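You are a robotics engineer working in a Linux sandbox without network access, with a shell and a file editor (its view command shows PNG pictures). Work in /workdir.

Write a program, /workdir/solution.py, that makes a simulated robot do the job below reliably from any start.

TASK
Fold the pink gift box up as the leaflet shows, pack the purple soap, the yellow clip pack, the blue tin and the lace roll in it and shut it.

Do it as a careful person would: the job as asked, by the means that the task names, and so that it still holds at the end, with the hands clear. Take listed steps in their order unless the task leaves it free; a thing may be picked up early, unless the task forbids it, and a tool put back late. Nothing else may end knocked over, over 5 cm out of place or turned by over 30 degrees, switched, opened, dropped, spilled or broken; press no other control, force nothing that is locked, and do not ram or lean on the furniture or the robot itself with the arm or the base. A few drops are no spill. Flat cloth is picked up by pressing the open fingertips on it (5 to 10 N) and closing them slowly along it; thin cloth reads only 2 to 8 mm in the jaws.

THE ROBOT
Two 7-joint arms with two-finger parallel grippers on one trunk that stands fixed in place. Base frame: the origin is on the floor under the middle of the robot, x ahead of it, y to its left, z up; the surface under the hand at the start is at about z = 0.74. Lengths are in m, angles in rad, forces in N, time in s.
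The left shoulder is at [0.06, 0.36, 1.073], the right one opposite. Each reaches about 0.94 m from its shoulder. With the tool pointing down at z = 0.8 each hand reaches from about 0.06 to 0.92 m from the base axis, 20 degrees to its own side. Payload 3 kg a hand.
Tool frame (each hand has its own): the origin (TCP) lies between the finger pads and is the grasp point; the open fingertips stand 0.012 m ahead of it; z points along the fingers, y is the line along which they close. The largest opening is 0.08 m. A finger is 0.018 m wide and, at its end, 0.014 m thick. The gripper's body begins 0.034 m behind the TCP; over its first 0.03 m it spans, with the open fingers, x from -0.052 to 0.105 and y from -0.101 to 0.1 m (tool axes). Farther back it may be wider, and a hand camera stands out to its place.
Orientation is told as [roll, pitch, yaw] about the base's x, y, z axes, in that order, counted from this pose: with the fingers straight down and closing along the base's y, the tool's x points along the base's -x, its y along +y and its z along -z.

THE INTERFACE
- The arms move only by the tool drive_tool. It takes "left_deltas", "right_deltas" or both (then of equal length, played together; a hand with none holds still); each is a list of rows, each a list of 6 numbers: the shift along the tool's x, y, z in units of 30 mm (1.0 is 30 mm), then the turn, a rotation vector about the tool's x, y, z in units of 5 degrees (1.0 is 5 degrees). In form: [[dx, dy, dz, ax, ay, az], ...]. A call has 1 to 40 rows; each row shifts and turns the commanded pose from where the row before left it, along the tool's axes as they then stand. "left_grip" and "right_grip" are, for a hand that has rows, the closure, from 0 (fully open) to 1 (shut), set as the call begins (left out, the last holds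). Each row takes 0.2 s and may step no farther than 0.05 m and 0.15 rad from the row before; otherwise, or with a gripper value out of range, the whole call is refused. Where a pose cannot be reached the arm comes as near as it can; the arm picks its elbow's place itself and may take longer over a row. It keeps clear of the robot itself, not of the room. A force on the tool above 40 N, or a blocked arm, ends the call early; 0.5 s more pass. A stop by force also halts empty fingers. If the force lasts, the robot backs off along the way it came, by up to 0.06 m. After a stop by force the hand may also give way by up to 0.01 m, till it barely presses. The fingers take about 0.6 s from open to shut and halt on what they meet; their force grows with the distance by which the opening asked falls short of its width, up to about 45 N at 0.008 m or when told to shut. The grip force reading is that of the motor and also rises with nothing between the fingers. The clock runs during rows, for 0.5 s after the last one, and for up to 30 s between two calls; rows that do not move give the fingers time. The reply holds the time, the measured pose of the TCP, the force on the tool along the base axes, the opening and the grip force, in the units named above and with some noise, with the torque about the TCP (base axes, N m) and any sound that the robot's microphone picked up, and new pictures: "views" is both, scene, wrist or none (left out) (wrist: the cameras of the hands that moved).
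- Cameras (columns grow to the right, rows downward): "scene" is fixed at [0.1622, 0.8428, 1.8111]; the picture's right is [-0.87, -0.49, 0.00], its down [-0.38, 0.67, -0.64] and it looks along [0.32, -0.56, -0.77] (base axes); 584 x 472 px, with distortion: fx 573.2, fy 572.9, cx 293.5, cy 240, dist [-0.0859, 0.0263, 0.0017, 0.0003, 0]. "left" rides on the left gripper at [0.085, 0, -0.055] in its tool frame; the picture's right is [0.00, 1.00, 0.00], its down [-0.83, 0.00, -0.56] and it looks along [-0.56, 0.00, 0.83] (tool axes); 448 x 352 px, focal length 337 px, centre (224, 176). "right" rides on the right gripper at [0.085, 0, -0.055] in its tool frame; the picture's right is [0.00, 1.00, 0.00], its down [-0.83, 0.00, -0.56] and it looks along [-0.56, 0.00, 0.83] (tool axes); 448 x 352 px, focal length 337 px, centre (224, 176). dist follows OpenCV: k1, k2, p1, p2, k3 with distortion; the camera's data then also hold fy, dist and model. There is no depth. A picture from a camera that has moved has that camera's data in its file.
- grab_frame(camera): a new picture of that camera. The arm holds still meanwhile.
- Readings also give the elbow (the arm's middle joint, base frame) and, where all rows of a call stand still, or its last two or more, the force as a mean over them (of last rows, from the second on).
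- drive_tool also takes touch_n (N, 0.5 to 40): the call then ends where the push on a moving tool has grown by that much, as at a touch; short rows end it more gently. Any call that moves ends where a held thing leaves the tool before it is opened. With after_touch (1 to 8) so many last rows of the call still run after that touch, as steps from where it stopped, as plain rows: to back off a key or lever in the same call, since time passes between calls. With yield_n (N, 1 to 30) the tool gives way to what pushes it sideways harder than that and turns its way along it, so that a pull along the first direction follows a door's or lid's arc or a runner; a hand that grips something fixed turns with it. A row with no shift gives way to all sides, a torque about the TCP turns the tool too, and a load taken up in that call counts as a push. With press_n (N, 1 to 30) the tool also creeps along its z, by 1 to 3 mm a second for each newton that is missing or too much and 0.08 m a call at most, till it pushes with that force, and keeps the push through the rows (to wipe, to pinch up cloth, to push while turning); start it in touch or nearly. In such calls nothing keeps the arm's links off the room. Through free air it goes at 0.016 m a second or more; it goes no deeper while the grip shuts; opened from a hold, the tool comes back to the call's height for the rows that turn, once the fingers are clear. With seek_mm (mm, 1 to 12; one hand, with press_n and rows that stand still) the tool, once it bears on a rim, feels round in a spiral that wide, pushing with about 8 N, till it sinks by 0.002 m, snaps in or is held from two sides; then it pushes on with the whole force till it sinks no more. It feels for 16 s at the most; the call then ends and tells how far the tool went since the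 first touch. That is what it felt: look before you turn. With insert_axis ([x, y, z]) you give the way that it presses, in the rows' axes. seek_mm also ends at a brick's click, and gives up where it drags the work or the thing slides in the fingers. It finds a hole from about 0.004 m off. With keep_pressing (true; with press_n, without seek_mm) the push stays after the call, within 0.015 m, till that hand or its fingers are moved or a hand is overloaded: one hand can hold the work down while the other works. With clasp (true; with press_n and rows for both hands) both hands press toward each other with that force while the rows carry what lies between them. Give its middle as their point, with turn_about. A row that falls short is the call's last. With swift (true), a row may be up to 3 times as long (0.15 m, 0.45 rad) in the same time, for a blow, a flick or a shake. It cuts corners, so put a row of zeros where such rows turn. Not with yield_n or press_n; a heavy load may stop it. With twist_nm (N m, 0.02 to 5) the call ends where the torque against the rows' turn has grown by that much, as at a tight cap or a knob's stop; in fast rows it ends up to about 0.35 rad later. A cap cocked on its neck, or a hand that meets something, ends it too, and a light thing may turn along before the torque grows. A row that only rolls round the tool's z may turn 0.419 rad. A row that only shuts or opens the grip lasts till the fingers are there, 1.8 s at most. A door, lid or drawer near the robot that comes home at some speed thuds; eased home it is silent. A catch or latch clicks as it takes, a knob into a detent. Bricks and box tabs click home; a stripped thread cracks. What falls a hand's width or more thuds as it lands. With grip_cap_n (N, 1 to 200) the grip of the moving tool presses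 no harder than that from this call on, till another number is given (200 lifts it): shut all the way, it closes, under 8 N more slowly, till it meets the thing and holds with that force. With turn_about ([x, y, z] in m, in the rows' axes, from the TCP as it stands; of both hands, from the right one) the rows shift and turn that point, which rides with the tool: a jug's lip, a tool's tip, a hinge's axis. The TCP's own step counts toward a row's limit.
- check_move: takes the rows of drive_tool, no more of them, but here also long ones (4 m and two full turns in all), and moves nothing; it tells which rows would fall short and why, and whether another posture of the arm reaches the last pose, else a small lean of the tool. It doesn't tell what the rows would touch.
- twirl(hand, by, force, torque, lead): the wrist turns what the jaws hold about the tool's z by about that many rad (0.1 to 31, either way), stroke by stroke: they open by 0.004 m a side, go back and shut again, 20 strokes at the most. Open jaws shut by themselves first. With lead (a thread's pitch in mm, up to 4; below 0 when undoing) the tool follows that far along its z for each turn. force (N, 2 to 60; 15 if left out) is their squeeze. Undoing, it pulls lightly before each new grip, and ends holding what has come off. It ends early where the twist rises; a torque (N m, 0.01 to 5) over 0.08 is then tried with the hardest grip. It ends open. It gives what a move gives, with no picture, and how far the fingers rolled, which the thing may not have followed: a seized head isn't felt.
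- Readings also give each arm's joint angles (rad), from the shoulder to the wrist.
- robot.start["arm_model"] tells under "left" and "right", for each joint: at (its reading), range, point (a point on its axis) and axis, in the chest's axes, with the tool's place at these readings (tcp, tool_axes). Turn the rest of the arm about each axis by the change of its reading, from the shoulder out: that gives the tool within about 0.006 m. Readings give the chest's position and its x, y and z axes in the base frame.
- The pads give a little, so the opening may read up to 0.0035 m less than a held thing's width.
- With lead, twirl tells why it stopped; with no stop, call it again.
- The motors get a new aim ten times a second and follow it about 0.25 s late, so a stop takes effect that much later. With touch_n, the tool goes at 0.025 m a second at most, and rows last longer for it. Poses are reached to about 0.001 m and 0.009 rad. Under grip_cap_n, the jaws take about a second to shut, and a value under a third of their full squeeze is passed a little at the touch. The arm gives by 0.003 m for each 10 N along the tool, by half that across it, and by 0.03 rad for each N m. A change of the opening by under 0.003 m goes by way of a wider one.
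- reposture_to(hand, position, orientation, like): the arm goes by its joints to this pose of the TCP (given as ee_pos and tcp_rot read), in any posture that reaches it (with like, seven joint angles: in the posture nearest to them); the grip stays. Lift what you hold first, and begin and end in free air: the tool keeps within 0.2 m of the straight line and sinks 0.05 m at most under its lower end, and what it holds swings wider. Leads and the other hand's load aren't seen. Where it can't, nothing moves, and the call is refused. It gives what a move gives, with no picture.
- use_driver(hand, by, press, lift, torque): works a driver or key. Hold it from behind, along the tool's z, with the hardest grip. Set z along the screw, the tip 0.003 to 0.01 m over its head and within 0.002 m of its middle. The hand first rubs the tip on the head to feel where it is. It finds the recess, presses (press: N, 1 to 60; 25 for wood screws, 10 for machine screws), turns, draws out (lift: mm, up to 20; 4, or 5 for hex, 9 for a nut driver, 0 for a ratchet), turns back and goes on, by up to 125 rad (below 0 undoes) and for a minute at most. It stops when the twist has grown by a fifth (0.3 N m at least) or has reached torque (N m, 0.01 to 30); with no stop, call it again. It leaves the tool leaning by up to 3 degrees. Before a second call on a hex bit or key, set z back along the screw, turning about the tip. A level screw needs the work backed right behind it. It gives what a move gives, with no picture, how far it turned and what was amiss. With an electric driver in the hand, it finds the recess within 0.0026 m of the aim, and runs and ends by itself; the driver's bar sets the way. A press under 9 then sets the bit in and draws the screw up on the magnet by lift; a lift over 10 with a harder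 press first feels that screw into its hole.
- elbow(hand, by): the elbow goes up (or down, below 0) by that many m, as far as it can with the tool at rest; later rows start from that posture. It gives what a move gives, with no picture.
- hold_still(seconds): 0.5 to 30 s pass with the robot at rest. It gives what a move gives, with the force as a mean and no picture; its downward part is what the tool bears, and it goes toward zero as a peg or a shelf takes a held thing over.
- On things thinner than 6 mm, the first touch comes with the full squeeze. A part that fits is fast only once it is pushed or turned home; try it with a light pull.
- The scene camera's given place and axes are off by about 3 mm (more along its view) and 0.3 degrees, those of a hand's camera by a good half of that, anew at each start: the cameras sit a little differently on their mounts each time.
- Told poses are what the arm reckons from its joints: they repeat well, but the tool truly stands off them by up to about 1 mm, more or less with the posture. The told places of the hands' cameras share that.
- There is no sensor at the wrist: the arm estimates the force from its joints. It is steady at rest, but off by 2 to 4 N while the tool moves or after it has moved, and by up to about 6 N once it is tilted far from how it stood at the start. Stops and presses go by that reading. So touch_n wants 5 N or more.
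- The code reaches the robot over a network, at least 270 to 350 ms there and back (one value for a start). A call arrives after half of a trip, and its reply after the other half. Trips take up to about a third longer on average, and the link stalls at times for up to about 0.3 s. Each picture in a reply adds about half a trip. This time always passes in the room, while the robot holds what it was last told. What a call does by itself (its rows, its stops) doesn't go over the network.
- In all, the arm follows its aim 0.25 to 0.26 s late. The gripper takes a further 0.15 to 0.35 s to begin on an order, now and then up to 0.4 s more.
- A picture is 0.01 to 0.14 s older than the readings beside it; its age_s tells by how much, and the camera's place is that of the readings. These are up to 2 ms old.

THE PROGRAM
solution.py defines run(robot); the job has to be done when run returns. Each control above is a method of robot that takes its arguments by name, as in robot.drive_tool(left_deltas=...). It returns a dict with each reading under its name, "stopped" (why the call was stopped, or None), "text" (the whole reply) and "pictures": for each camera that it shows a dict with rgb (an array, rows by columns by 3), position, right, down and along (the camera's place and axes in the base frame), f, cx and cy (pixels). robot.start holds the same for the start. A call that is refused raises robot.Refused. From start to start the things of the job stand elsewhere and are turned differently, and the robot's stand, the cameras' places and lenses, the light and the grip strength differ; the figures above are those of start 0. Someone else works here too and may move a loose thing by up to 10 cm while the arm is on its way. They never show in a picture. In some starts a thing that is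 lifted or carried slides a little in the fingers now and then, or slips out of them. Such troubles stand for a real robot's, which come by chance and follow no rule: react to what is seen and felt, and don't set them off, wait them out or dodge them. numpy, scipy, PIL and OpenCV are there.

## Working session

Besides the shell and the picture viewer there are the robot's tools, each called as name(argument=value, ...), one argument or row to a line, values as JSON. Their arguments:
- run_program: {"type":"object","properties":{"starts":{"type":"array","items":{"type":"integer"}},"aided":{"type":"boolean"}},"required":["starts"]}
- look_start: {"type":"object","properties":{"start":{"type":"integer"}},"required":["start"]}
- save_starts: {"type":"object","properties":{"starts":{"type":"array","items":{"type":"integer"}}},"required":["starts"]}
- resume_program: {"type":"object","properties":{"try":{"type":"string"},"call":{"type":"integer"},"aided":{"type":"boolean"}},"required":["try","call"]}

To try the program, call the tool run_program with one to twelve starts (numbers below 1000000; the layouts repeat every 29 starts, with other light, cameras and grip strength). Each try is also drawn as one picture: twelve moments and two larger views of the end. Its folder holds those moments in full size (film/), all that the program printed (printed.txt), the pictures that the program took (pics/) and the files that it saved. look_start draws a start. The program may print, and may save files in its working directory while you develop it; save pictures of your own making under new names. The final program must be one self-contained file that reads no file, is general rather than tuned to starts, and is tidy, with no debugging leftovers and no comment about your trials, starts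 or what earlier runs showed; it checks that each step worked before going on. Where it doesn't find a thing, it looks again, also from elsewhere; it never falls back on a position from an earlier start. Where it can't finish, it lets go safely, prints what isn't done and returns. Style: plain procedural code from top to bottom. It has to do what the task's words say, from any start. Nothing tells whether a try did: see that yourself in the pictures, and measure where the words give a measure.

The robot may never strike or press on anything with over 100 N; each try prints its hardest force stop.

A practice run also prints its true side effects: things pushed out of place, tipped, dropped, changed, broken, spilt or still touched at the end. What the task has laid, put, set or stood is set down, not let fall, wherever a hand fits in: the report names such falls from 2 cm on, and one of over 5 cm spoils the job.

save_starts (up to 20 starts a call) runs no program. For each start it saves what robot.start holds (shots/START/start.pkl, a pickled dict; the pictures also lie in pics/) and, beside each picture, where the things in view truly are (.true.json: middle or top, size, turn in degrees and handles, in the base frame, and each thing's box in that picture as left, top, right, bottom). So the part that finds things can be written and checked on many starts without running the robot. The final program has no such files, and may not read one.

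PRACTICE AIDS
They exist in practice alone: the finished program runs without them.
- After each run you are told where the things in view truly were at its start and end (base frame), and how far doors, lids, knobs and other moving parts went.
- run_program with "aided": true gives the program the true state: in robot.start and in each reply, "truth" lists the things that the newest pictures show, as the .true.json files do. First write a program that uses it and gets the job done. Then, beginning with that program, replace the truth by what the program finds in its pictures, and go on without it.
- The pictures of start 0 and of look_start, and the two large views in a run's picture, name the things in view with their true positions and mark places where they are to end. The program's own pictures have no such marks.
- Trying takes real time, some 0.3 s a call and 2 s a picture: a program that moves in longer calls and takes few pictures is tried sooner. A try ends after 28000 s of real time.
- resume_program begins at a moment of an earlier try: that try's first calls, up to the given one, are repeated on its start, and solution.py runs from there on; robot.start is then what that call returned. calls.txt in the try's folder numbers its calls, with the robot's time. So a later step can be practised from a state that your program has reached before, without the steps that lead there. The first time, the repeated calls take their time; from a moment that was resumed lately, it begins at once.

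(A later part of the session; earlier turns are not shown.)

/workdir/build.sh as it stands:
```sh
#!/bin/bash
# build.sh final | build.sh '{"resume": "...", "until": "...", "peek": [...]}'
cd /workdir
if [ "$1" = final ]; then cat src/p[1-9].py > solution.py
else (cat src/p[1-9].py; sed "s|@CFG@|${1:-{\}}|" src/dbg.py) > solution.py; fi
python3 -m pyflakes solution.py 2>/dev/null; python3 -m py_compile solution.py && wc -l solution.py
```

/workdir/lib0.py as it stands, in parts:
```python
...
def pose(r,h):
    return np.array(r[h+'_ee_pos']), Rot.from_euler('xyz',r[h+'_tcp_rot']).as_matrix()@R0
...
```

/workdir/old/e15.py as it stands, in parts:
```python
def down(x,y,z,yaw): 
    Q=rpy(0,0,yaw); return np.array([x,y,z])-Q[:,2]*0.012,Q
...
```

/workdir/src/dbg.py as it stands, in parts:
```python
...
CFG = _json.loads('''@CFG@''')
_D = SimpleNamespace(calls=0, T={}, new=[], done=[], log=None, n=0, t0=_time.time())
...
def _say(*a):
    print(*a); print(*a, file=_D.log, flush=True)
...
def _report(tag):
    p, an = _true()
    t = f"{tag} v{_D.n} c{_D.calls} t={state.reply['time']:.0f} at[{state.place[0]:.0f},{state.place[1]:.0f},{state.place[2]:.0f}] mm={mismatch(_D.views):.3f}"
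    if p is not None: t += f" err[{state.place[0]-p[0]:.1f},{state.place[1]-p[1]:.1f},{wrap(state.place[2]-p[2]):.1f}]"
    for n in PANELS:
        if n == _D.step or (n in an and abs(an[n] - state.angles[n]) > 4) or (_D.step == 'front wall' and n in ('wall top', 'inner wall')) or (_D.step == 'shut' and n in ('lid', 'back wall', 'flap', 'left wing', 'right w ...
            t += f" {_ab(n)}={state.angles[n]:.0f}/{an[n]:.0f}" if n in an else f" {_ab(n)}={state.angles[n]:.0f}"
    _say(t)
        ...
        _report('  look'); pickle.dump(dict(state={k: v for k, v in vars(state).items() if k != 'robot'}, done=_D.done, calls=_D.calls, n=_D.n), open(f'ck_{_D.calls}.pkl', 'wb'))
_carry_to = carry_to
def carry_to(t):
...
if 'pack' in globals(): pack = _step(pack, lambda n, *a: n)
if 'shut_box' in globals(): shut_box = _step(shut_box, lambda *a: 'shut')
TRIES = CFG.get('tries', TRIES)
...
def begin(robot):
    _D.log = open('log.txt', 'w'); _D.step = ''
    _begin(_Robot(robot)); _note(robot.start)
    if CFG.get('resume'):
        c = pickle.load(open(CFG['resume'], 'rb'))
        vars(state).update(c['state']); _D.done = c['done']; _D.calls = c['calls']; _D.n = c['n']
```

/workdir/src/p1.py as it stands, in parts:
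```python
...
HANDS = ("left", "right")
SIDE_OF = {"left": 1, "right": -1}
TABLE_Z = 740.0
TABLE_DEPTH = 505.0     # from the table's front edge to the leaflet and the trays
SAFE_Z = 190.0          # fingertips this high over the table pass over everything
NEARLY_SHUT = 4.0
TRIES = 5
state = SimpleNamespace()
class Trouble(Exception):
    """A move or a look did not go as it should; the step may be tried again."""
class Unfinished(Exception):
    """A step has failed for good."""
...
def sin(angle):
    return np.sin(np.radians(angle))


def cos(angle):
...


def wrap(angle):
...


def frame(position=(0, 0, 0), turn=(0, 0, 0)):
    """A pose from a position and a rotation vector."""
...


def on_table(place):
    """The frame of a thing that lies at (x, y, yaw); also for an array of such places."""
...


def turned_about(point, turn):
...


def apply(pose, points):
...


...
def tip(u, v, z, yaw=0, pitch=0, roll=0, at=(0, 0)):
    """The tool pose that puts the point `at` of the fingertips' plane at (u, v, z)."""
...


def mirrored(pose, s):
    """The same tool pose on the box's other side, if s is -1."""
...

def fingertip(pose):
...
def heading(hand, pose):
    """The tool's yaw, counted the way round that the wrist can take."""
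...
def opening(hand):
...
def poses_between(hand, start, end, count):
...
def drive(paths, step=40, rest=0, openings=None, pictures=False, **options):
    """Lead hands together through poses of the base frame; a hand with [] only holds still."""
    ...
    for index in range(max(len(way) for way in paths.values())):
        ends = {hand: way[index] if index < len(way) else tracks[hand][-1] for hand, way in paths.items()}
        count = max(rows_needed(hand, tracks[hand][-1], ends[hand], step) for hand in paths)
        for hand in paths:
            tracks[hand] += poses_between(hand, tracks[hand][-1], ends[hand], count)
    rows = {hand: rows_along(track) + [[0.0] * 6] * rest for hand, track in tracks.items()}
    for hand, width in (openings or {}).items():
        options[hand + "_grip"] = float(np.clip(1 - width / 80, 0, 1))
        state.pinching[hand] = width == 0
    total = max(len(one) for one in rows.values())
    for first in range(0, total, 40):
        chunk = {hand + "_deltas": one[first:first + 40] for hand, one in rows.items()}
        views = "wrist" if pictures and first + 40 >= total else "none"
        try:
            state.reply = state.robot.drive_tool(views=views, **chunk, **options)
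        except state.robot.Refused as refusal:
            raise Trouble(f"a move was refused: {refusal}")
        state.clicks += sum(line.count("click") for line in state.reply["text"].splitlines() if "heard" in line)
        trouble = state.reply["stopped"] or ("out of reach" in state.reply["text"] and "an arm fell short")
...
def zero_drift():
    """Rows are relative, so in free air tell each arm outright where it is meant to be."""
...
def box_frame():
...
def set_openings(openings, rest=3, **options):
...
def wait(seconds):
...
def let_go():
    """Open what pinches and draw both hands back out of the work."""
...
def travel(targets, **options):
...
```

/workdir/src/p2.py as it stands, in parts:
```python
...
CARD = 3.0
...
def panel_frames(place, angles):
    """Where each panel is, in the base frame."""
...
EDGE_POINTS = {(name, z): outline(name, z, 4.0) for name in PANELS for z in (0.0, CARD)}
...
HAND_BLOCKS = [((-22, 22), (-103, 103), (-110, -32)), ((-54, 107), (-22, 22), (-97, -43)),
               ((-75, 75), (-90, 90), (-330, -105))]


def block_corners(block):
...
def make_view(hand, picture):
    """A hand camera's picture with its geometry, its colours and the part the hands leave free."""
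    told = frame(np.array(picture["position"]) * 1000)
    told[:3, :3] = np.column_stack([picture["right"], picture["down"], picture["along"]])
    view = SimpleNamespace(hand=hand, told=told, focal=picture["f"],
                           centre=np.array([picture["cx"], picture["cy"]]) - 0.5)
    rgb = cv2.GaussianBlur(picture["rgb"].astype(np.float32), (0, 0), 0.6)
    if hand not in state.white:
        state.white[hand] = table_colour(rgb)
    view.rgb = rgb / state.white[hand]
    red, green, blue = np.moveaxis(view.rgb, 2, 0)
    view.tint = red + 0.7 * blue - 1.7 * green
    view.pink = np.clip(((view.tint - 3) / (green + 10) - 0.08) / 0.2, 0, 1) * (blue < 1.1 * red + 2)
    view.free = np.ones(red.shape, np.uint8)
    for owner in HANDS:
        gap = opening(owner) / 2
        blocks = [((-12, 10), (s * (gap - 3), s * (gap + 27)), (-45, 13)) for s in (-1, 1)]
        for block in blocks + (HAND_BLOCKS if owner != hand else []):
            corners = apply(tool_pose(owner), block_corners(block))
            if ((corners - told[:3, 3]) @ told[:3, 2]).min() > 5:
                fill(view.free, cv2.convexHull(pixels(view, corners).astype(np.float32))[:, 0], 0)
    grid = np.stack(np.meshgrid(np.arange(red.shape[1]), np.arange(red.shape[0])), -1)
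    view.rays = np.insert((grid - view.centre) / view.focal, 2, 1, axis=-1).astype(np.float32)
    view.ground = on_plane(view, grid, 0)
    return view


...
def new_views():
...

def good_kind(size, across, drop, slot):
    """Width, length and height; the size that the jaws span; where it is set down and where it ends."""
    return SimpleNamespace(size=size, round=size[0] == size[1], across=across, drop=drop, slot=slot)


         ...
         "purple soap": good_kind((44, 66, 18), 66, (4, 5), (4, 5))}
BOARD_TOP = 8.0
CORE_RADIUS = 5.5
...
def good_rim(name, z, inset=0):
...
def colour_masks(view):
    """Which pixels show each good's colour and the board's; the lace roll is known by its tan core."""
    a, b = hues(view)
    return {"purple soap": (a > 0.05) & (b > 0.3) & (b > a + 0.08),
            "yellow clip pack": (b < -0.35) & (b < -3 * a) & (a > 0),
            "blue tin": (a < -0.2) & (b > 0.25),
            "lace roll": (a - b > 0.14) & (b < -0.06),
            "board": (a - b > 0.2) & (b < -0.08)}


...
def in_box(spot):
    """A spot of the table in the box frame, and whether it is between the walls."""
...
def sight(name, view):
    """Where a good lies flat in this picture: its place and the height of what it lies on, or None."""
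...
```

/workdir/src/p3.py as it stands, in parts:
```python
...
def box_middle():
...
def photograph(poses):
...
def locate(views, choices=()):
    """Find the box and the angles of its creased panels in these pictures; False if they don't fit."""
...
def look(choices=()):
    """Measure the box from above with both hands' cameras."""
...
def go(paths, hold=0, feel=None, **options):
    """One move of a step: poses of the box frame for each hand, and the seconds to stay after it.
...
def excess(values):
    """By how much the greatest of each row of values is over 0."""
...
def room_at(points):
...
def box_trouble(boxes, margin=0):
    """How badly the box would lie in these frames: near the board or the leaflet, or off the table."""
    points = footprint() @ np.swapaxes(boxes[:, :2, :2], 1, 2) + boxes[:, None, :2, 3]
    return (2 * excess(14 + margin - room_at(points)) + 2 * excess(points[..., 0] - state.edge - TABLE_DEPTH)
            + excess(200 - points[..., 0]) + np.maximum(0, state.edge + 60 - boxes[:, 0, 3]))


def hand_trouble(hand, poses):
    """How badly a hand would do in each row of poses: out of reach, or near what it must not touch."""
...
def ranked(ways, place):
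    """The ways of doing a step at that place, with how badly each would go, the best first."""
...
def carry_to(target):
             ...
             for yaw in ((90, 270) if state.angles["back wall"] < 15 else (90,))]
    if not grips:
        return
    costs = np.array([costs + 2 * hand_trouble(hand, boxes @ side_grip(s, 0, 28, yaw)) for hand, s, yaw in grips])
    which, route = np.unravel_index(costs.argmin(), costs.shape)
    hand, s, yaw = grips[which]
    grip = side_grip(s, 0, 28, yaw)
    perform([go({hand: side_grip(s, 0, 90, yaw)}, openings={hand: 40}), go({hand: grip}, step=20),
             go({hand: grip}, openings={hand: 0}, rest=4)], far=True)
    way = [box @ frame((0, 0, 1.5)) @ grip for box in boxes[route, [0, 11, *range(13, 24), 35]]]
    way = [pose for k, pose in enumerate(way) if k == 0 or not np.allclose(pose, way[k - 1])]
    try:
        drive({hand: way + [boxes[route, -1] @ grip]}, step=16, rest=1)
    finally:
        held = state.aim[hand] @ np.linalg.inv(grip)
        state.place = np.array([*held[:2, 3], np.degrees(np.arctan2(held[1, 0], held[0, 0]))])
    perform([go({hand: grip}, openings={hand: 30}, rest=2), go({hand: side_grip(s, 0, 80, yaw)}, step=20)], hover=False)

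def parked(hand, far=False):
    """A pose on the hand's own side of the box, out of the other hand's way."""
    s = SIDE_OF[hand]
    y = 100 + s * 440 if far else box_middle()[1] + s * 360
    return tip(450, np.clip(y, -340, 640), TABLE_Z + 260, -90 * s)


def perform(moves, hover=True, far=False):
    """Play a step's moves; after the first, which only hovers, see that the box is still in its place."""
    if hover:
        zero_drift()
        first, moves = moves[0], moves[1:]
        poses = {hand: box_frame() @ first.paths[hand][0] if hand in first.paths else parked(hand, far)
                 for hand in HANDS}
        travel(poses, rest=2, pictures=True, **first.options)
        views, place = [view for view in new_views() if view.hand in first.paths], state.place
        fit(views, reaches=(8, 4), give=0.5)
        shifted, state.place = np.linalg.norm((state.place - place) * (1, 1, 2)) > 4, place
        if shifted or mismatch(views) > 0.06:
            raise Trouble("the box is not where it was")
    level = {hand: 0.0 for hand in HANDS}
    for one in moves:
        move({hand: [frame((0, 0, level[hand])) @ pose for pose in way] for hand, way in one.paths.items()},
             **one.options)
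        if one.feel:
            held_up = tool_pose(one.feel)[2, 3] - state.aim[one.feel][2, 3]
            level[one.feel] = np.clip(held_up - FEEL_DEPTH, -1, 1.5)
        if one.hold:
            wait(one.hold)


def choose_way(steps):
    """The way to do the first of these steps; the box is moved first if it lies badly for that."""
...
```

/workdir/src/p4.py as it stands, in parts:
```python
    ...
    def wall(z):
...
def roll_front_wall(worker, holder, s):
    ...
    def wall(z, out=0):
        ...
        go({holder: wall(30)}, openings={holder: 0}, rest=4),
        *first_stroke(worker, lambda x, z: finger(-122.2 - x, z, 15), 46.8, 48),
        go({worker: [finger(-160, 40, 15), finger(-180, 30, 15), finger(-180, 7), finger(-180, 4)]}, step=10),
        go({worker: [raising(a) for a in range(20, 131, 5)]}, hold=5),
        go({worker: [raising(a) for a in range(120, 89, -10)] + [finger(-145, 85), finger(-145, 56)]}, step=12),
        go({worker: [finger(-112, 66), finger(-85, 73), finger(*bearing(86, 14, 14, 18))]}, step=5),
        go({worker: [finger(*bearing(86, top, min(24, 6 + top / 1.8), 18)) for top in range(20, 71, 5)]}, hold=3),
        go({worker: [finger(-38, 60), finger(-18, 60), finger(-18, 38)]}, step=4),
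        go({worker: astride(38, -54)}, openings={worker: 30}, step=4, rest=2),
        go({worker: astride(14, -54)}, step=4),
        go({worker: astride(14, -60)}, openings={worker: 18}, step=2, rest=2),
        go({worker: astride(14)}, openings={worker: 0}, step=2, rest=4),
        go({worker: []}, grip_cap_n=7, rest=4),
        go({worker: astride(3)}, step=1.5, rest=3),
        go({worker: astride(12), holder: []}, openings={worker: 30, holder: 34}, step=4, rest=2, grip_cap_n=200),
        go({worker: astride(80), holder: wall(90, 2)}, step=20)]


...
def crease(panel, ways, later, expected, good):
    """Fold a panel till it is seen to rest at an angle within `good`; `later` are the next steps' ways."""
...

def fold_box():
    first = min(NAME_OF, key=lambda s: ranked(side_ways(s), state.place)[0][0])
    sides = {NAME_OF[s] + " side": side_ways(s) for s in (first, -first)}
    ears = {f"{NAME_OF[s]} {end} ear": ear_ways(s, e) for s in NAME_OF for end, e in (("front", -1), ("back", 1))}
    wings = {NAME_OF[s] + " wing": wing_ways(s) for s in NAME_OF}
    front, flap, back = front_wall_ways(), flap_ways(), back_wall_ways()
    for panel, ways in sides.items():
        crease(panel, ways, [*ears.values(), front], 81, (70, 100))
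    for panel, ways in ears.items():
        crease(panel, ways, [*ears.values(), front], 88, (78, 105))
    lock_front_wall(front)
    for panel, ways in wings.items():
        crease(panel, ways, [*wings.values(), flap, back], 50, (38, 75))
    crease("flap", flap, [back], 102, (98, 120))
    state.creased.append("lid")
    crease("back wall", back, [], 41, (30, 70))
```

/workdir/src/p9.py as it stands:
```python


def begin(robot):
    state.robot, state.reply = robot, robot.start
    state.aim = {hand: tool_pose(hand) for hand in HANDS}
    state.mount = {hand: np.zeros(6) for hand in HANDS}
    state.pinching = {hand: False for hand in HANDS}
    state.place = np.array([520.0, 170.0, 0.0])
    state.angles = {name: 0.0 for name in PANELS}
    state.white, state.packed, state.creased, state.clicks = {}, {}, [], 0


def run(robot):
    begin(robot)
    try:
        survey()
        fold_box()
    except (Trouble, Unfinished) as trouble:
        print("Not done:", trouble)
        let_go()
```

```bash
cd /workdir && python3 - <<'E'
s=open('src/p2.py').read()
s=s.replace('''(b < -0.35) & (b < -3 * a) & (a > 0)''','''(b < -0.55) & (b < -4 * a) & (a > 0)''')
a=s.index('def good_kind('); b=s.index('BOARD_TOP = 8.0')
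s=s[:a]+'''def good_kind(size, across, drop, slot, zone):
    """Its size, the size that the jaws span, where it is set down, where it is pushed and the room it may take."""
    return SimpleNamespace(size=size, round=size[0] == size[1], across=across, drop=drop, slot=slot, zone=zone)


GOODS = {"yellow clip pack": good_kind((40, 70, 17), 40, (33, 6), (59, 6), ((31, -46), (85, 62))),
         "lace roll": good_kind((48, 48, 18), 48, (-32, 27), (-56, 32), ((-85, 1), (-24, 64))),
         "blue tin": good_kind((48, 48, 18), 48, (-32, -22), (-56, -17), ((-85, -47), (-24, 64))),
         "purple soap": good_kind((44, 66, 18), 66, (4, 8), (4, 8), ((-85, -46), (85, 62)))}
'''+s[b:]
s=s.replace('''        gap = opening(owner) / 2
        blocks = [((-12, 10), (s * (gap - 3), s * (gap + 27)), (-45, 13)) for s in (-1, 1)]
''','''        gap = opening(owner) / 2
        blocks = [((-12, 10), (s * (gap - 3), s * (gap + 27)), (-45, 13)) for s in (-1, 1)]
        blocks += [LOAD_BLOCK] * state.pinching[owner]
''')
s=s.replace('''               ((-75, 75), (-90, 90), (-330, -105))]
''','''               ((-75, 75), (-90, 90), (-330, -105))]
LOAD_BLOCK = ((-38, 38), (-38, 38), (-2, 23))
''')
open('src/p2.py','w').write(s)

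s=open('src/p1.py').read()
s=s.replace('''        state.pinching[hand] = width == 0
''','''        state.pinching[hand] = width == 0
        options.setdefault("grip_cap_n", 200)
''')
open('src/p1.py','w').write(s)

s=open('src/p3.py').read()
s=s.replace('''def parked(hand, far=False):
    """A pose on the hand's own side of the box, out of the other hand's way."""
    s = SIDE_OF[hand]
    y = 100 + s * 440 if far else box_middle()[1] + s * 360
    return tip(450, np.clip(y, -340, 640), TABLE_Z + 260, -90 * s)
''','''def parked(hand, *spots):
    """A pose that faces the box, out of the way of the other hand's work on it and at these spots."""
    s = SIDE_OF[hand]
    y = s * (360 + max(s * spot[1] for spot in (box_middle(), *spots)))
    return tip(450, np.clip(y, -480, 640), TABLE_Z + 260, -90 * s, -12)
''')
s=s.replace('def perform(moves, hover=True, far=False):','def perform(moves, hover=True, spots=()):').replace('parked(hand, far)','parked(hand, *spots)')
s=s.replace('rest=4)], far=True)','rest=4)], spots=routes[route])')
s=s.replace('''    return sum(hand_trouble''','''    return sum(hand_trouble''')
s=s.replace('''    return (2 * excess(14 + margin - room_at(points)) +''','''    return (2 * excess(14 + margin + 40 * state.packing - room_at(points)) +''')
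open('src/p3.py','w').write(s)

s=open('src/p4.py').read()
s=s.replace(''', step=4, rest=2, grip_cap_n=200),''',''', step=4, rest=2),''')
s=s.replace('''    crease("back wall", back, [], 41, (30, 70))''','''    crease("back wall", back, [packing_ways(), shutting_ways()], 41, (30, 70))''')
open('src/p4.py','w').write(s)
E
cat > src/p5.py <<'E'


# ---------------------------------------------------------------- packing

GRIP_HEIGHT = 8.0       # of the fingertips over what a good lies on
SQUEEZE = 15
TOUCH = 9


def other(hand):
    return HANDS[1 - HANDS.index(hand)]


def lifted(pose, by):
    return frame((0, 0, by)) @ pose


def placed_rim(name, lying):
    return apply(on_table(lying.place), good_rim(name, lying.level + GOODS[name].size[2]))


def clash(poses, width, but, loaded=False):
    """How far the box and the goods, all but one, would come within 5 mm of a hand at these poses."""
    points = [apply(pose, EDGE_POINTS[name, CARD][0]) for name, pose in panel_frames(state.place, state.angles).items()
              if name != "base"]
    for name, lying in state.lying.items():
        rim = placed_rim(name, lying)
        points += [np.linspace(rim, corner, 9).reshape(-1, 3) for corner in rim[::len(rim) // 4]] * (name != but)
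    points = np.vstack(points)
    fingers = [((-9, 9), sorted((s * width / 2, s * (width / 2 + thick))), z)
               for s in (-1, 1) for thick, z in ((14, (-5, 12)), (24, (-34, -8)))]
    low, high = np.moveaxis(np.array(HAND_BLOCKS + fingers + [LOAD_BLOCK] * loaded), 2, 0)
    seen = [apply(np.linalg.inv(pose), points)[:, None] for pose in poses]
    return max(0, 5 + max(np.minimum(one - low, high - one).min(2).max() for one in seen))


def inspect(spot, turn=0):
    """Look straight down on a spot; the goods that lie there are noted and their names returned."""
    hand = "right" if spot[1] < 120 else "left"
    x, y = np.clip(spot[0], 330, state.edge + TABLE_DEPTH - 60), spot[1]
    views = photograph({hand: tip(x, y, TABLE_Z + 215, SIDE_OF[hand] * (turn - 90), 25),
                        other(hand): parked(other(hand), spot)})
    if in_box(spot)[1] and not locate(views):
        look()
    found = {name: sight(name, view) for name in GOODS for view in views if view.hand == hand}
    found = {name: lying for name, lying in found.items() if lying}
    state.lying.update(found)
    state.expected.update({name: lying.place[:2] for name, lying in found.items()})
    return found


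def find(name):
    """Look for a good where it ought to be, then round that spot, then all over the table."""
    spot = state.expected.get(name, state.board)
    near = [spot + 110 * np.array([cos(a), sin(a)]) for a in range(0, 360, 90)]
    far = [(state.edge + x, y) for y in range(-420, 481, 180) for x in (130, 370)]
    state.lying.pop(name, None)
    for where, turn in [(spot, 0), (spot, 50), (spot, -50)] + [(one, 0) for one in near + [state.place] + far]:
        try:
            if name in inspect(where, turn):
                return state.lying[name]
        except Trouble as trouble:
            print(f"looking for the {name}: {trouble}")
    raise Unfinished(f"the {name} was not found lying flat")


def grip_yaws(name):
    """The tool's yaws, from the way of a good's width, at which the jaws span it as they should."""
    return (90, 270) if GOODS[name].across == GOODS[name].size[0] else (0, 180)


def grips_on(name, lying):
    yaws = range(0, 360, 30) if GOODS[name].round else grip_yaws(name)
    return [on_table(lying.place) @ tip(0, 0, lying.level + GRIP_HEIGHT, yaw) for yaw in yaws]


def drop_pose(name, yaw):
    return tip(*GOODS[name].drop, CARD + GRIP_HEIGHT - 0.5, yaw)


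def packing_ways():
    """The right hand's poses in the box, for choosing where the box is to stand."""
    return [[go({"right": lifted(drop_pose(name, 90 if GOODS[name].across < 60 else yaw), z)})
             for name in GOODS for z in (120, 0)] for yaw in (0, 180)]


def best_grip(name, lying, width):
    """The hand, its pose on the good and its yaw in the box that will give the least trouble."""
    def trouble(hand, pose):
        return hand_trouble(hand, np.array([[pose, lifted(pose, 110)]]))[0]

    grips = [(grip, 5 * clash([grip], width, name)) for grip in grips_on(name, lying)]
    options = []
    for hand in HANDS:
        for yaw in grip_yaws(name):
            drop = box_frame() @ drop_pose(name, yaw)
            cost = trouble(hand, drop) + 20 * (yaw == 270)
            options += [(cost + tight + trouble(hand, grip) + 0.03 * abs(heading(hand, grip) - heading(hand, drop)),
                         hand, grip, yaw) for grip, tight in grips]
    return min(options, key=lambda option: option[0])[1:]


def holds(hand, name):
    return abs(opening(hand) - GOODS[name].across + 1) < 4


def lower(hand, pose):
    """Go down to a pose, or to a touch on the way; the result is how far short the hand has stopped."""
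    try:
        drive({hand: pose}, step=5, rest=1, touch_n=TOUCH)
    except Trouble:
        pass
    return state.aim[hand][2, 3] - pose[2, 3]


def carry(hand, name, end, **options):
    """Take a held good to a pose: up, across as low as is clear, and down."""
    start = state.aim[hand]
    for height in (80, 110, 150, SAFE_Z):
        way = [lifted(pose, max(0, TABLE_Z + height - fingertip(pose)[2])) for pose in (start, end)]
        if clash(poses_between(hand, *way, 12), GOODS[name].across, name, loaded=True) == 0:
            break
    drive({hand: way + [end], other(hand): []}, step=25, **options)
    if not holds(hand, name):
        raise Trouble("it has slipped")


def release(hand, name):
    set_openings({hand: GOODS[name].across + 6}, rest=4)
    state.expected[name] = state.aim[hand][:2, 3]
    state.lying.pop(name, None)
    drive({hand: lifted(state.aim[hand], 60)}, step=12)


def pick_up(name, lying):
    """Grip a good after a last look at it from close by; the result is the hand and its yaw in the box."""
    width = min(80, GOODS[name].across + (8 if lying.level == CARD else 18))
    hand, grip, yaw = best_grip(name, lying, width)
    zero_drift()
    travel({hand: lifted(grip, 105), other(hand): parked(other(hand), lying.place)},
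           rest=2, pictures=True, openings={hand: width})
    closer = next(sight(name, view) for view in new_views() if view.hand == hand)
    if closer is None or np.linalg.norm(closer.place[:2] - lying.place[:2]) > 12:
        if lying.level != CARD:
            raise Trouble("it is not where it was")
        closer = lying
    if GOODS[name].round:
        closer.place[2] = lying.place[2]
    grip = min(grips_on(name, closer), key=lambda pose: np.abs(pose - grip)[:3, :3].sum())
    drive({hand: [lifted(grip, 60), lifted(grip, 50 if lying.level == CARD else 22)]}, step=20)
    if lower(hand, grip) > 2:
        raise Trouble("a finger came down on something")
    set_openings({hand: 0}, rest=7, grip_cap_n=SQUEEZE)
    if not holds(hand, name):
        raise Trouble("the jaws did not close on it squarely")
    return hand, yaw


def put_in(name, lying):
    """Move a good into the box. If it can't be set down there, it goes back to where it was."""
    hand, yaw = pick_up(name, lying)
    taken_from = state.aim[hand]
    try:
        for _ in range(3):
            place = state.place
            carry(hand, name, lifted(box_frame() @ drop_pose(name, yaw), 120), rest=2, pictures=True)
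            if not locate(new_views()):
                raise Trouble("the box is not where it was")
            if np.linalg.norm(state.place[:2] - place[:2]) < 15:
                break
        drop = box_frame() @ drop_pose(name, yaw)
        drive({hand: [lifted(drop, 100), lifted(drop, 58)]}, step=20)
        if lower(hand, drop) > 7 or not holds(hand, name):
            raise Trouble("it did not go in")
        release(hand, name)
    except Trouble:
        state.expected[name] = state.aim[hand][:2, 3]
        wait(1)
        if state.pinching[hand] and opening(hand) > 10:
            carry(hand, name, lifted(taken_from, 30))
            lower(hand, taken_from)
            release(hand, name)
        look()
        raise


def shove(name, spot):
    """Push a good that lies at this spot of the box toward its side, which makes room for the next."""
    slot = np.array(GOODS[name].slot)
    behind = np.array([-np.sign(slot[0]) * (GOODS[name].size[0] + NEARLY_SHUT + 28) / 2, 0])

    def moves(hand):
        def finger(at, gap, z=CARD + GRIP_HEIGHT):
            return {hand: tip(*(at + behind * (1 + gap / abs(behind[0]))), z, 90)}
        return [go(finger(spot, 7, 130), openings={hand: NEARLY_SHUT}), go(finger(spot, 7, 32), step=20),
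                go(finger(spot, 7), step=5, touch_n=TOUCH), go(finger(spot, 0), step=3), go(finger(slot, 0), step=3, rest=1),
                go(finger(slot, 6), step=3), go(finger(slot, 6, 80), step=20)]

    perform(ranked([moves(hand) for hand in HANDS], state.place)[0][1])


def stowed(name, lying):
    """Whether a good lies on the box's floor, clear of where the lid's wings and flap will come."""
    rim = apply(np.linalg.inv(box_frame()), placed_rim(name, lying))[:, :2]
    low, high = GOODS[name].zone
    return (rim >= low).all() and (rim <= high).all()


def pack(name):
    for _ in range(2 * TRIES):
        lying = find(name)
        if stowed(name, lying):
            return
        spot, inside = in_box(lying.place)
        to_go = np.array(GOODS[name].slot) - spot
        askew = 0 if GOODS[name].round else abs(wrap(2 * (lying.place[2] - state.place[2]))) / 2
        try:
            if inside and askew < 25 and 0 < to_go[0] * np.sign(GOODS[name].slot[0]) < 45 and abs(to_go[1]) < 14:
                shove(name, spot)
            else:
                put_in(name, lying)
        except Trouble as trouble:
            print(f"{name}: {trouble}")
            let_go()
    raise Unfinished(f"the {name} could not be packed")


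def pack_goods():
    state.packing = True
    choose_way([packing_ways(), shutting_ways()])
    for name in GOODS:
        pack(name)


# ---------------------------------------------------------------- shutting the lid

HANDOVER = 48           # the lid's angle at which the hands change over to the wings


def straddle(s, lid, out, up=0):
    """Open jaws astride the lid's edge and its wing, with the lid at this angle on the upright back wall."""
    swing = turned_about((0, 66.6, 1.5), (90, 0, 0)) @ turned_about((0, 115.5, 1.5), (lid, 0, 0))
    return mirrored(swing @ frame((89 + out, 207.5, 21.85 - up), (0, 140, 0)) @ tip(0, 0, 0, 270, -10, at=(9, -17)), s)


def lid_finger(s, v, z):
    return tip(s * 35, v + 9, z, 270)


def on_lid(s, lid, off=0):
    arm = np.interp(lid, (0, 90), (112, 100))
    return lid_finger(s, 66.6 - arm * sin(lid) + 1.5 * cos(lid) + off, 50.5 + arm * cos(lid) + 1.5 * sin(lid) + off)


def swing_lid(worker, holder, s):
    """Hold the front wall down and push the lid up and over till its wings are just above the sides."""
    def press(z):
        return tip(0, -64, z, 90, -40, at=(9, 0))

    back, lid = state.angles["back wall"], state.angles["back wall"] + state.angles["lid"]
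    v = 66.6 + 49 * cos(back) + 125.5 * cos(lid) + 20
    first = int(np.clip(np.degrees(np.arctan2(49 * sin(back) + 124 * sin(lid), v - 86.6)), 25, 88))
    rising = [lid_finger(s, 66.6 + 174.5 * cos(a) + 1.5 * sin(a), 1.5 + 173 * sin(a) - np.interp(a, (30, 43, 90), (22, 29, 10)))
              for a in range(first, 89, 3)]
    return [go({holder: press(90), worker: lid_finger(s, v, 200)}, openings={holder: 50, worker: NEARLY_SHUT}),
            go({holder: press(58)}, step=12), go({holder: press(48)}, step=2, rest=1),
            go({worker: lid_finger(s, v, fingertip(rising[0])[2])}, step=20),
            go({worker: rising + [on_lid(s, a) for a in range(3, HANDOVER + 1, 3)]}, hold=8),
            go({holder: press(60)}, step=3),
            go({holder: mirrored(tip(-60, -120, 110, 90, -20), s)}),
            go({holder: mirrored(tip(-200, -80, 150, 90), s)}, openings={holder: 34})]


def tuck_wings(worker, holder, s, lid):
    """Take over the lid by its wings, one hand after the other, squeeze them in and lower it."""
    def approach(side):
        return [straddle(side, lid, 60, 30), straddle(side, lid, 22, 8), straddle(side, lid, 22)]

    def both(angle, out, up=0):
        return {worker: straddle(s, angle, out, up), holder: straddle(-s, angle, out, up)}

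    return [go({holder: approach(-s)}, step=15),
            go({worker: on_lid(s, lid, 25)}, step=6),
            go({worker: [mirrored(tip(200, 60, 200, 180), s), mirrored(tip(220, 0, 180, 90), s)]}, openings={worker: 34}),
            go({worker: approach(s)}, step=15),
            go(both(45, 10), step=4), go(both(43, 0), step=4), go(both(43, -4), step=4, rest=2),
            go({hand: [both(a, -4 if a < 67 else -2)[hand] for a in range(44, 75, 2)] for hand in HANDS}, hold=3),
            go(both(74, 6), step=4), go(both(74, 12, 10), step=4), go(both(74, 60, 50), step=12)]


def shutting_ways():
    return [swing_lid(*hands, s) + tuck_wings(*hands, s, HANDOVER) for hands, s in ((HANDS[::-1], 1), (HANDS, -1))]


def press_lid(hand):
    def finger(z):
        return {hand: tip(0, -25, z, 90)}

    return [go(finger(140), openings={hand: NEARLY_SHUT}), go(finger(95), step=15), go(finger(49), step=3, hold=6),
            go(finger(60), step=3), go(finger(100), step=15)]


def shut_box():
    state.packing = False
    perform(choose_way([shutting_ways()]))
    state.angles.update({"back wall": 90, "lid": 72, "left wing": 90, "right wing": 90})
    look([{"lid": angle} for angle in range(0, 91, 6)])
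    perform(choose_way([[press_lid(hand) for hand in HANDS]]))
    state.angles["lid"] = 90
    look([{"lid": angle} for angle in range(0, 91, 6)])
E
python3 - <<'E'
s=open('/workdir/src/p9.py').read()
s=s.replace('''    state.white, state.packed, state.creased, state.clicks = {}, {}, [], 0
''','''    state.white, state.lying, state.expected = {}, {}, {}
    state.creased, state.clicks, state.packing = [], 0, False
''').replace('''        fold_box()
''','''        fold_box()
        pack_goods()
        shut_box()
''')
open('/workdir/src/p9.py','w').write(s)
s=open('/workdir/src/dbg.py').read()
s=s.replace('''_carry_to = carry_to''','''_find = find
def find(name):
    l = _find(name); t = _D.T.get(name); sp, ins = in_box(l.place)
    _say(f"  find v{_D.n} c{_D.calls} L{l.level:.0f} " + (f"in{sp} y{wrap(2*(l.place[2]-state.place[2]))/2*(not GOODS[name].round):.0f}" if ins else f"{l.place}") + (f" err{l.place[:2] - np.array(t['centre'][:2]) * 1000}" if t else ''))
    if ins: _report('   box')
    return l
_carry_to = carry_to''')
s=s.replace("_D.done = c['done'];","_D.done = c['done'] + CFG.get('done', []);")
open('/workdir/src/dbg.py','w').write(s)
E
./build.sh '{"resume":"/workdir/runs/068_start13/ck_233.pkl","done":["back wall"],"peek":["shut"],"show":["back wall","lid","flap","left wing","right wing"],"tries":2}'
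```

```text
1675 solution.py
```

resume_program(
  try="068_start13",
  call=233,
  aided=true,
)

```text
start 13: the program ran to its end; ended at 1057 s after 143 calls; force stops 0; side effects: none; picture: runs/070_start13/film.png
truly, at the start (base frame, m): pink gift box middle [0.5, 0.16, 0.741], turned -20.0 degrees; purple soap middle [0.545, -0.148, 0.757], turned 14.0 degrees; pink gift box inside top [0.501, 0.162, 0.743], turned -20.0 degrees; yellow clip pack middle [0.627, -0.128, 0.756], turned 14.0 degrees; blue tin middle [0.649, -0.216, 0.757], turned 14.0 degrees; lace roll middle [0.567, -0.237, 0.757], turned 14.0 degrees; board of goods middle [0.597, -0.18, 0.744], turned 14.0 degrees; pink gift box right side middle [0.61, 0.121, 0.741], turned to 0.0 degrees (shut 90.0, open 0.0); pink gift box back wall middle [0.531, 0.246, 0.741], turned to -0.0 degrees (shut 90.0, open 0.0); pink gift box front wall middle [0.469, 0.074, 0.741], turned to -0.0 degrees (shut 90.0, open 0.0); pink gift box right back ear middle [0.64, 0.207, 0.741], turned to 0.0 degrees (shut 90.0, open 0.0); pink gift box wall top middle [0.46, 0.048, 0.741], turned to -0.0 degrees (shut 90.0, open 0.0); pink gift box right front ear middle [0.578, 0.034, 0.741], turned to -0.0 degrees (shut 90.0, open 0.0); pink gift box left side middle [0.391, 0.199, 0.741], turned to -0.0 degrees (shut 90.0, open 0.0); pink gift box inner wall middle [0.451, 0.022, 0.741], turned to -0.0 degrees (shut 90.0, open 0.0); pink gift box left back ear middle [0.421, 0.285, 0.741], turned to 0.0 degrees (shut 90.0, open 0.0)
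truly, at the end (base frame, m): pink gift box middle [0.447, 0.078, 0.741], turned -67.0 degrees; purple soap middle [0.459, 0.079, 0.752], turned -63.0 degrees; pink gift box inside top [0.449, 0.079, 0.743], turned -67.0 degrees; yellow clip pack middle [0.48, 0.029, 0.751], turned -64.0 degrees; blue tin middle [0.404, 0.121, 0.752], turned 34.0 degrees; lace roll middle [0.449, 0.144, 0.752], turned 33.0 degrees; pink gift box left lid wing middle [0.503, 0.205, 0.844], turned to 65.1 degrees (shut 90.0, open 0.0); pink gift box right lid wing middle [0.584, 0.027, 0.843], turned to 40.7 degrees (shut 90.0, open 0.0); pink gift box lid flap middle [0.551, 0.122, 0.897], turned to 102.5 degrees (shut 90.0, open 0.0); pink gift box lid middle [0.554, 0.123, 0.837], turned to 26.6 degrees (shut 90.0, open 0.0); pink gift box left back ear middle [0.48, 0.162, 0.766], turned to 90.1 degrees (shut 90.0, open 0.0); pink gift box right back ear middle [0.53, 0.043, 0.767], turned to 89.8 degrees (shut 90.0, open 0.0); pink gift box right side middle [0.483, -0.007, 0.766], turned to 88.7 degrees (shut 90.0, open 0.0); pink gift box left side middle [0.411, 0.163, 0.766], turned to 88.9 degrees (shut 90.0, open 0.0); pink gift box back wall middle [0.524, 0.11, 0.76], turned to 47.6 degrees (shut 90.0, open 0.0); pink gift box right front ear middle [0.413, -0.005, 0.767], turned to 89.9 degrees (shut 90.0, open 0.0)
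truly, parts that move: pink gift box right side turns from 90 (shut) to 0 (open) degrees: 0 at the start, 0 to 90.3 on the way, 88.7 at the end; pink gift box back wall turns from 90 (shut) to 0 (open) degrees: -0 at the start, -1.9 to 90.6 on the way, 47.6 at the end; pink gift box front wall turns from 90 (shut) to 0 (open) degrees: -0 at the start, -0 to 89.5 on the way, 89.5 at the end; pink gift box right back ear turns from 90 (shut) to 0 (open) degrees: 0 at the start, 0 to 93.3 on the way, 89.8 at the end; pink gift box wall top turns from 90 (shut) to 0 (open) degrees: -0 at the start, -0 to 82 on the way, 82 at the end; pink gift box right front ear turns from 90 (shut) to 0 (open) degrees: -0 at the start, -0 to 90 on the way, 89.9 at the end; pink gift box left side turns from 90 (shut) to 0 (open) degrees: -0 at the start, -0 to 89.9 on the way, 88.9 at the end; pink gift box inner wall turns from 90 (shut) to 0 (open) degrees: -0 at the start, -0 to 97.2 on the way, 97.1 at the end
  carry [530. 100. -70.]
  look v39 c243 t=712 at[531,100,-70] mm=0.000 err[-0.6,-1.3,0.3] WT=68/82 IW=69/97
yellow clip pack (call 244, real 182)
  find v40 c245 L8 [ 626.9 -127.9   13.6] err[-0.1  0.1]
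  find v44 c258 L3 in[33.   5.3] y-0 err[-0.3 -0.3]
   box v44 c258 t=753 at[531,100,-70] mm=0.000 err[-0.7,-1.2,0.4] WT=68/82 IW=69/97
  find v46 c268 L3 in[59.6  5.1] y-0 err[-0.7 -0.4]
   box v46 c268 t=779 at[532,100,-70] mm=0.000 err[-0.2,-1.3,0.4] WT=68/82 IW=69/97
lace roll (call 268, real 241)
looking for the lace roll: an arm fell short
looking for the lace roll: an arm fell short
  find v51 c275 L8 [ 566.6 -236.7  -22.1] err[-0.4  0.3]
  find v54 c287 L3 in[-30.9  26.4] y-0 err[-0.1 -0.1]
   box v54 c287 t=840 at[531,101,-69] mm=0.003 err[-0.9,-0.3,0.5] WT=67/82 IW=68/97
  find v56 c297 L3 in[-55.7  28. ] y0 err[ 0.1 -0.7]
   box v56 c297 t=867 at[532,100,-69] mm=0.003 err[-0.5,-0.7,0.6] WT=67/82 IW=68/97
blue tin (call 297, real 306)
  find v57 c298 L8 [ 648.8 -217.4  157.6] err[-0.2 -1.4]
  find v60 c310 L3 in[-30.8 -19.5] y-0 err[ 0.1 -0.7]
   box v60 c310 t=907 at[531,100,-69] mm=0.003 err[-0.8,-0.7,0.6] WT=67/82 IW=68/97
  find v63 c321 L3 in[-55.3 -18.6] y-0 err[ 0.2 -0.3]
   box v63 c321 t=938 at[531,100,-69] mm=0.004 err[-0.9,-0.6,0.6] WT=67/82 IW=68/97
purple soap (call 321, real 374)
  find v64 c322 L8 [ 545.4 -149.    12.8] err[ 0.4 -1. ]
  find v67 c334 L3 in[4.7 7.8] y0 err[-0.5 -0.6]
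   box v67 c334 t=977 at[531,100,-70] mm=0.000 err[-0.5,-0.9,0.4] WT=67/82 IW=68/97
shut (call 334, real 405)
Not done: stopped in row 3 (left hand): the held thing left the tool; the commanded pose is now the measured one
```

```bash
cd /workdir && sed -n '/^lace roll/,/find v51/p' runs/070_start13/log.txt | cut -c1-330; sed -n '/^shut/,$p' runs/070_start13/log.txt | cut -c1-260
```

```text
lace roll (call 268, real 241)
269 t=783 l[-386.9   56.6  259.9] F[2 0 1] o80 r[135.1  86.3 214.9] F[-2  0 -1] o80
270 t=787 l[-386.9   56.3  260.4] F[2 1 0] o80 r[134.4  83.8 215.2] F[-2  2 -2] o80
271 t=792 l[-386.9   56.3  260.4] F[0 0 0] o80 r[133.5  83.3 215.4] F[-1  1  1] o80
272 t=796 l[-387.2   56.2  260.4] F[2 0 0] o80 r[162.9 161.3 216.2] F[-2  1  0] o80 right hand out of reach, approached as far as the arm can: row 8 (row 8: the arm is stretched; short by 0.012 m and 0.087 rad)
273 t=798 l[-386.9   56.3  260.4] F[2 0 0] o80 r[140.7 152.1 215.3] F[-1  1  1] o80 right hand out of reach, approached as far as the arm can: row 3 (row 3: the arm is stretched; short by 0.011 m and 0.017 rad)
274 t=802 l[-386.6   56.8  259.9] F[0 0 0] o80 r[ 97.4 -17.5 214.5] F[-1  3 -1] o80
275 t=805 l[-386.5   57.   259.9] F[ 0  1 -1] o80 r[238.5  48.6 214.9] F[-1  1 -1] o80
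  find v51 c275 L8 [ 566.6 -236.7  -22.1] err[-0.4  0.3]
shut (call 334, real 405)
335 CHECK 0.7s 24 every row is in reach
338 t=987 l[-34.9 238.7 200. ] F[1 1 0] o4 r[  0.  -57.4  95.3] F[0 1 0] o50
339 t=989 r[  0.3 -56.9  63.2] F[0 1 1] o50 | BW=34 LF=103 box[-0.7  0.8] -0
341 t=992 r[  0.3 -56.5  58. ] F[ 2 -1 11] o50 | BW=34 LF=103 box[-0.7  0.8] -0
343 t=994 l[-35.1 239.4  74.5] F[2 2 0] o4 | LF=103 LW=51 box[-0.7  0.8] -0
345 t=1003 l[-34.4  -1.6 123. ] F[1 1 1] o4 | L=47 LF=103 RW=40 LW=50 box[-0.7  0.8] -0
347 t=1012 l[-35.   -1.5 122.3] F[1 1 1] o4 r[  0.  -56.8  58. ] F[ 1  0 12] o50
348 t=1014 r[  0.  -57.   65.6] F[0 1 2] o50 | L=48 LF=103 RW=40 LW=50 box[-1.  -0.1] 1
350 t=1016 r[  60.5 -119.8  110.1] F[-1  3  3] o50 | BW=90 L=47 LF=103 RW=40 LW=50 box[-0.4 -1.4] 1
352 t=1018 r[200.3 -81.3 150.3] F[-1  1  1] o34 | BW=90 L=46 LF=103 RW=40 LW=50 box[-1.1 -3.3] 1
354 t=1022 r[ 99.3  -1.  100.7] F[-2  3  1] o34 | BW=90 L=44 LF=103 RW=42 LW=50 box[-1.6 -7.4] 1
356 t=1025 l[-35.3  23.7 147. ] F[1 1 0] o4 | BW=90 L=44 LF=103 RW=42 LW=50 box[-0.7 -7.7] 1
358 t=1031 l[-219.8    0.3  179.6] F[ 1  2 -1] o34 | BW=90 L=42 LF=103 RW=41 LW=50 box[ -1.7 -10.5] -1
360 t=1035 l[-98.9  -0.6  99.5] F[3 1 1] o34 | BW=90 L=44 LF=103 RW=41 LW=50 box[ -1.1 -11.8] -2
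362 t=1037 l[-86.7   2.6 103.1] F[0 1 1] o34 r[ 87.3   1.3 104.1] F[0 3 1] o34 | BW=89 L=40 LF=103 RW=53 LW=67 box[ -1.6 -15.9] -2
364 t=1039 l[-78.3   4.9 105.1] F[-4  1  1] o34 r[ 79.1   3.7 105.6] F[1 2 1] o34 | BW=87 L=40 LF=103 RW=70 LW=93 box[ -3.2 -17.5] -2
366 t=1041 l[-74.2   4.4 105.2] F[-3  2  3] o34 r[ 74.7   3.2 105.1] F[3 2 1] o34 | BW=87 L=40 LF=103 RW=74 LW=112 box[ -6.7 -18.3] -2
368 t=1046 l[-77.2 -11.   74. ] F[-4  8 20] o36 r[ 77.8 -14.5  70.5] F[ 7  4 11] o34 | BW=89 L=47 LF=103 RW=53 LW=111 box[-12.  -52.6] -5
370 t=1050 l[-77.3 -13.7  70.4] F[-5  3 14] o35 r[ 79.4 -15.1  69.6] F[10  2  9] o34
371 t=1052 l[-83.6 -14.4  66.4] F[2 3 3] o34 r[ 82.5 -16.   66.8] F[-1  2  2] o34 | BW=91 L=51 LF=103 RW=41 LW=96 box[-11.5 -57. ] -4
373 t=1053 l[-85.8 -14.4  68.7] F[ 1  2 -1] o34 r[ 85.8 -15.3  69.4] F[-1  3  1] o34 STOP stopped in row 3 (left hand): the held thing left the tool; the commanded pose is now the measured one | BW=90 L=41 LF=102 RW=43 LW=76 box[ -6.1 -65.5] -2
375 t=1057 l[-113.4  -12.9  189.7] F[ 2  2 -1] o34 r[113.9 -13.8 189.2] F[-1  2 -1] o34 | BW=48 L=27 LF=102 RW=41 LW=65 box[ -8.8 -86.9] 3
```

View /workdir/runs/070_start13/film.png

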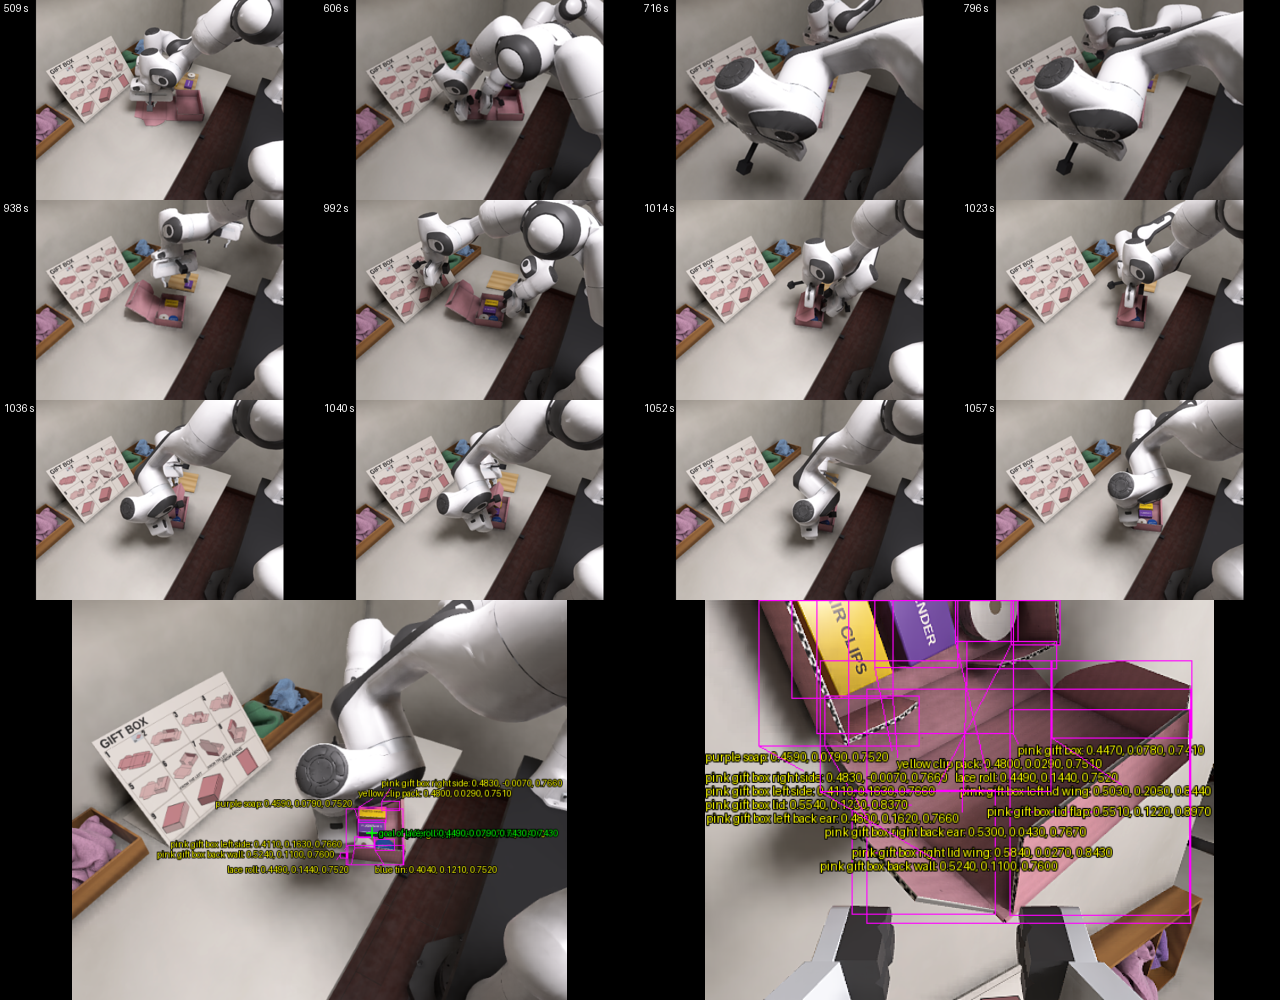

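```bash
cd /workdir
python3 - <<'E'
s=open('/workdir/src/p5.py').read()
a=s.index('            go(both(45, 10), step=4)'); b=s.index('            go(both(74, 6), step=4)')
s=s[:a]+'''            go(both(42, 10), step=6), go(both(40, -4), step=6), go(both(40, -14), step=6),
            go({hand: [both(a, -14)[hand] for a in range(43, 53, 3)] for hand in HANDS}),
            go({hand: [both(a, np.interp(a, (52, 64), (-14, -2)))[hand] for a in range(55, 75, 3)] for hand in HANDS}, hold=3),
'''+s[b:]
s=s.replace('''    state.angles["lid"] = 90
    look([{"lid": angle} for angle in range(0, 91, 6)])
''','''    state.angles["lid"] = 90
    look([{"lid": angle} for angle in range(0, 91, 6)])
    wait(30)
    look()
''')
open('/workdir/src/p5.py','w').write(s)
E
ls runs/070_start13/ck*; ./build.sh '{"resume":"/workdir/runs/070_start13/ck_334.pkl","peek":["shut"],"show":["back wall","lid","flap","left wing","right wing"],"tries":2}'; python3 - <<'E'
import re
s=open('/workdir/solution.py').read()
s=s.replace("    choose_way([packing_ways(), shutting_ways()])\n","    if 'purple soap' not in _D.done: choose_way([packing_ways(), shutting_ways()])\n")
open('/workdir/solution.py','w').write(s)
s=open('/workdir/src/dbg.py').read()
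s=s.replace("if 'shut_box' in globals():","_pack_goods = pack_goods\ndef pack_goods():\n    if 'purple soap' not in _D.done: _pack_goods()\nif 'shut_box' in globals():")
open('/workdir/src/dbg.py','w').write(s)
E
```

```text
runs/070_start13/ck_243.pkl
runs/070_start13/ck_244.pkl
runs/070_start13/ck_268.pkl
runs/070_start13/ck_297.pkl
runs/070_start13/ck_321.pkl
runs/070_start13/ck_334.pkl
1678 solution.py
```

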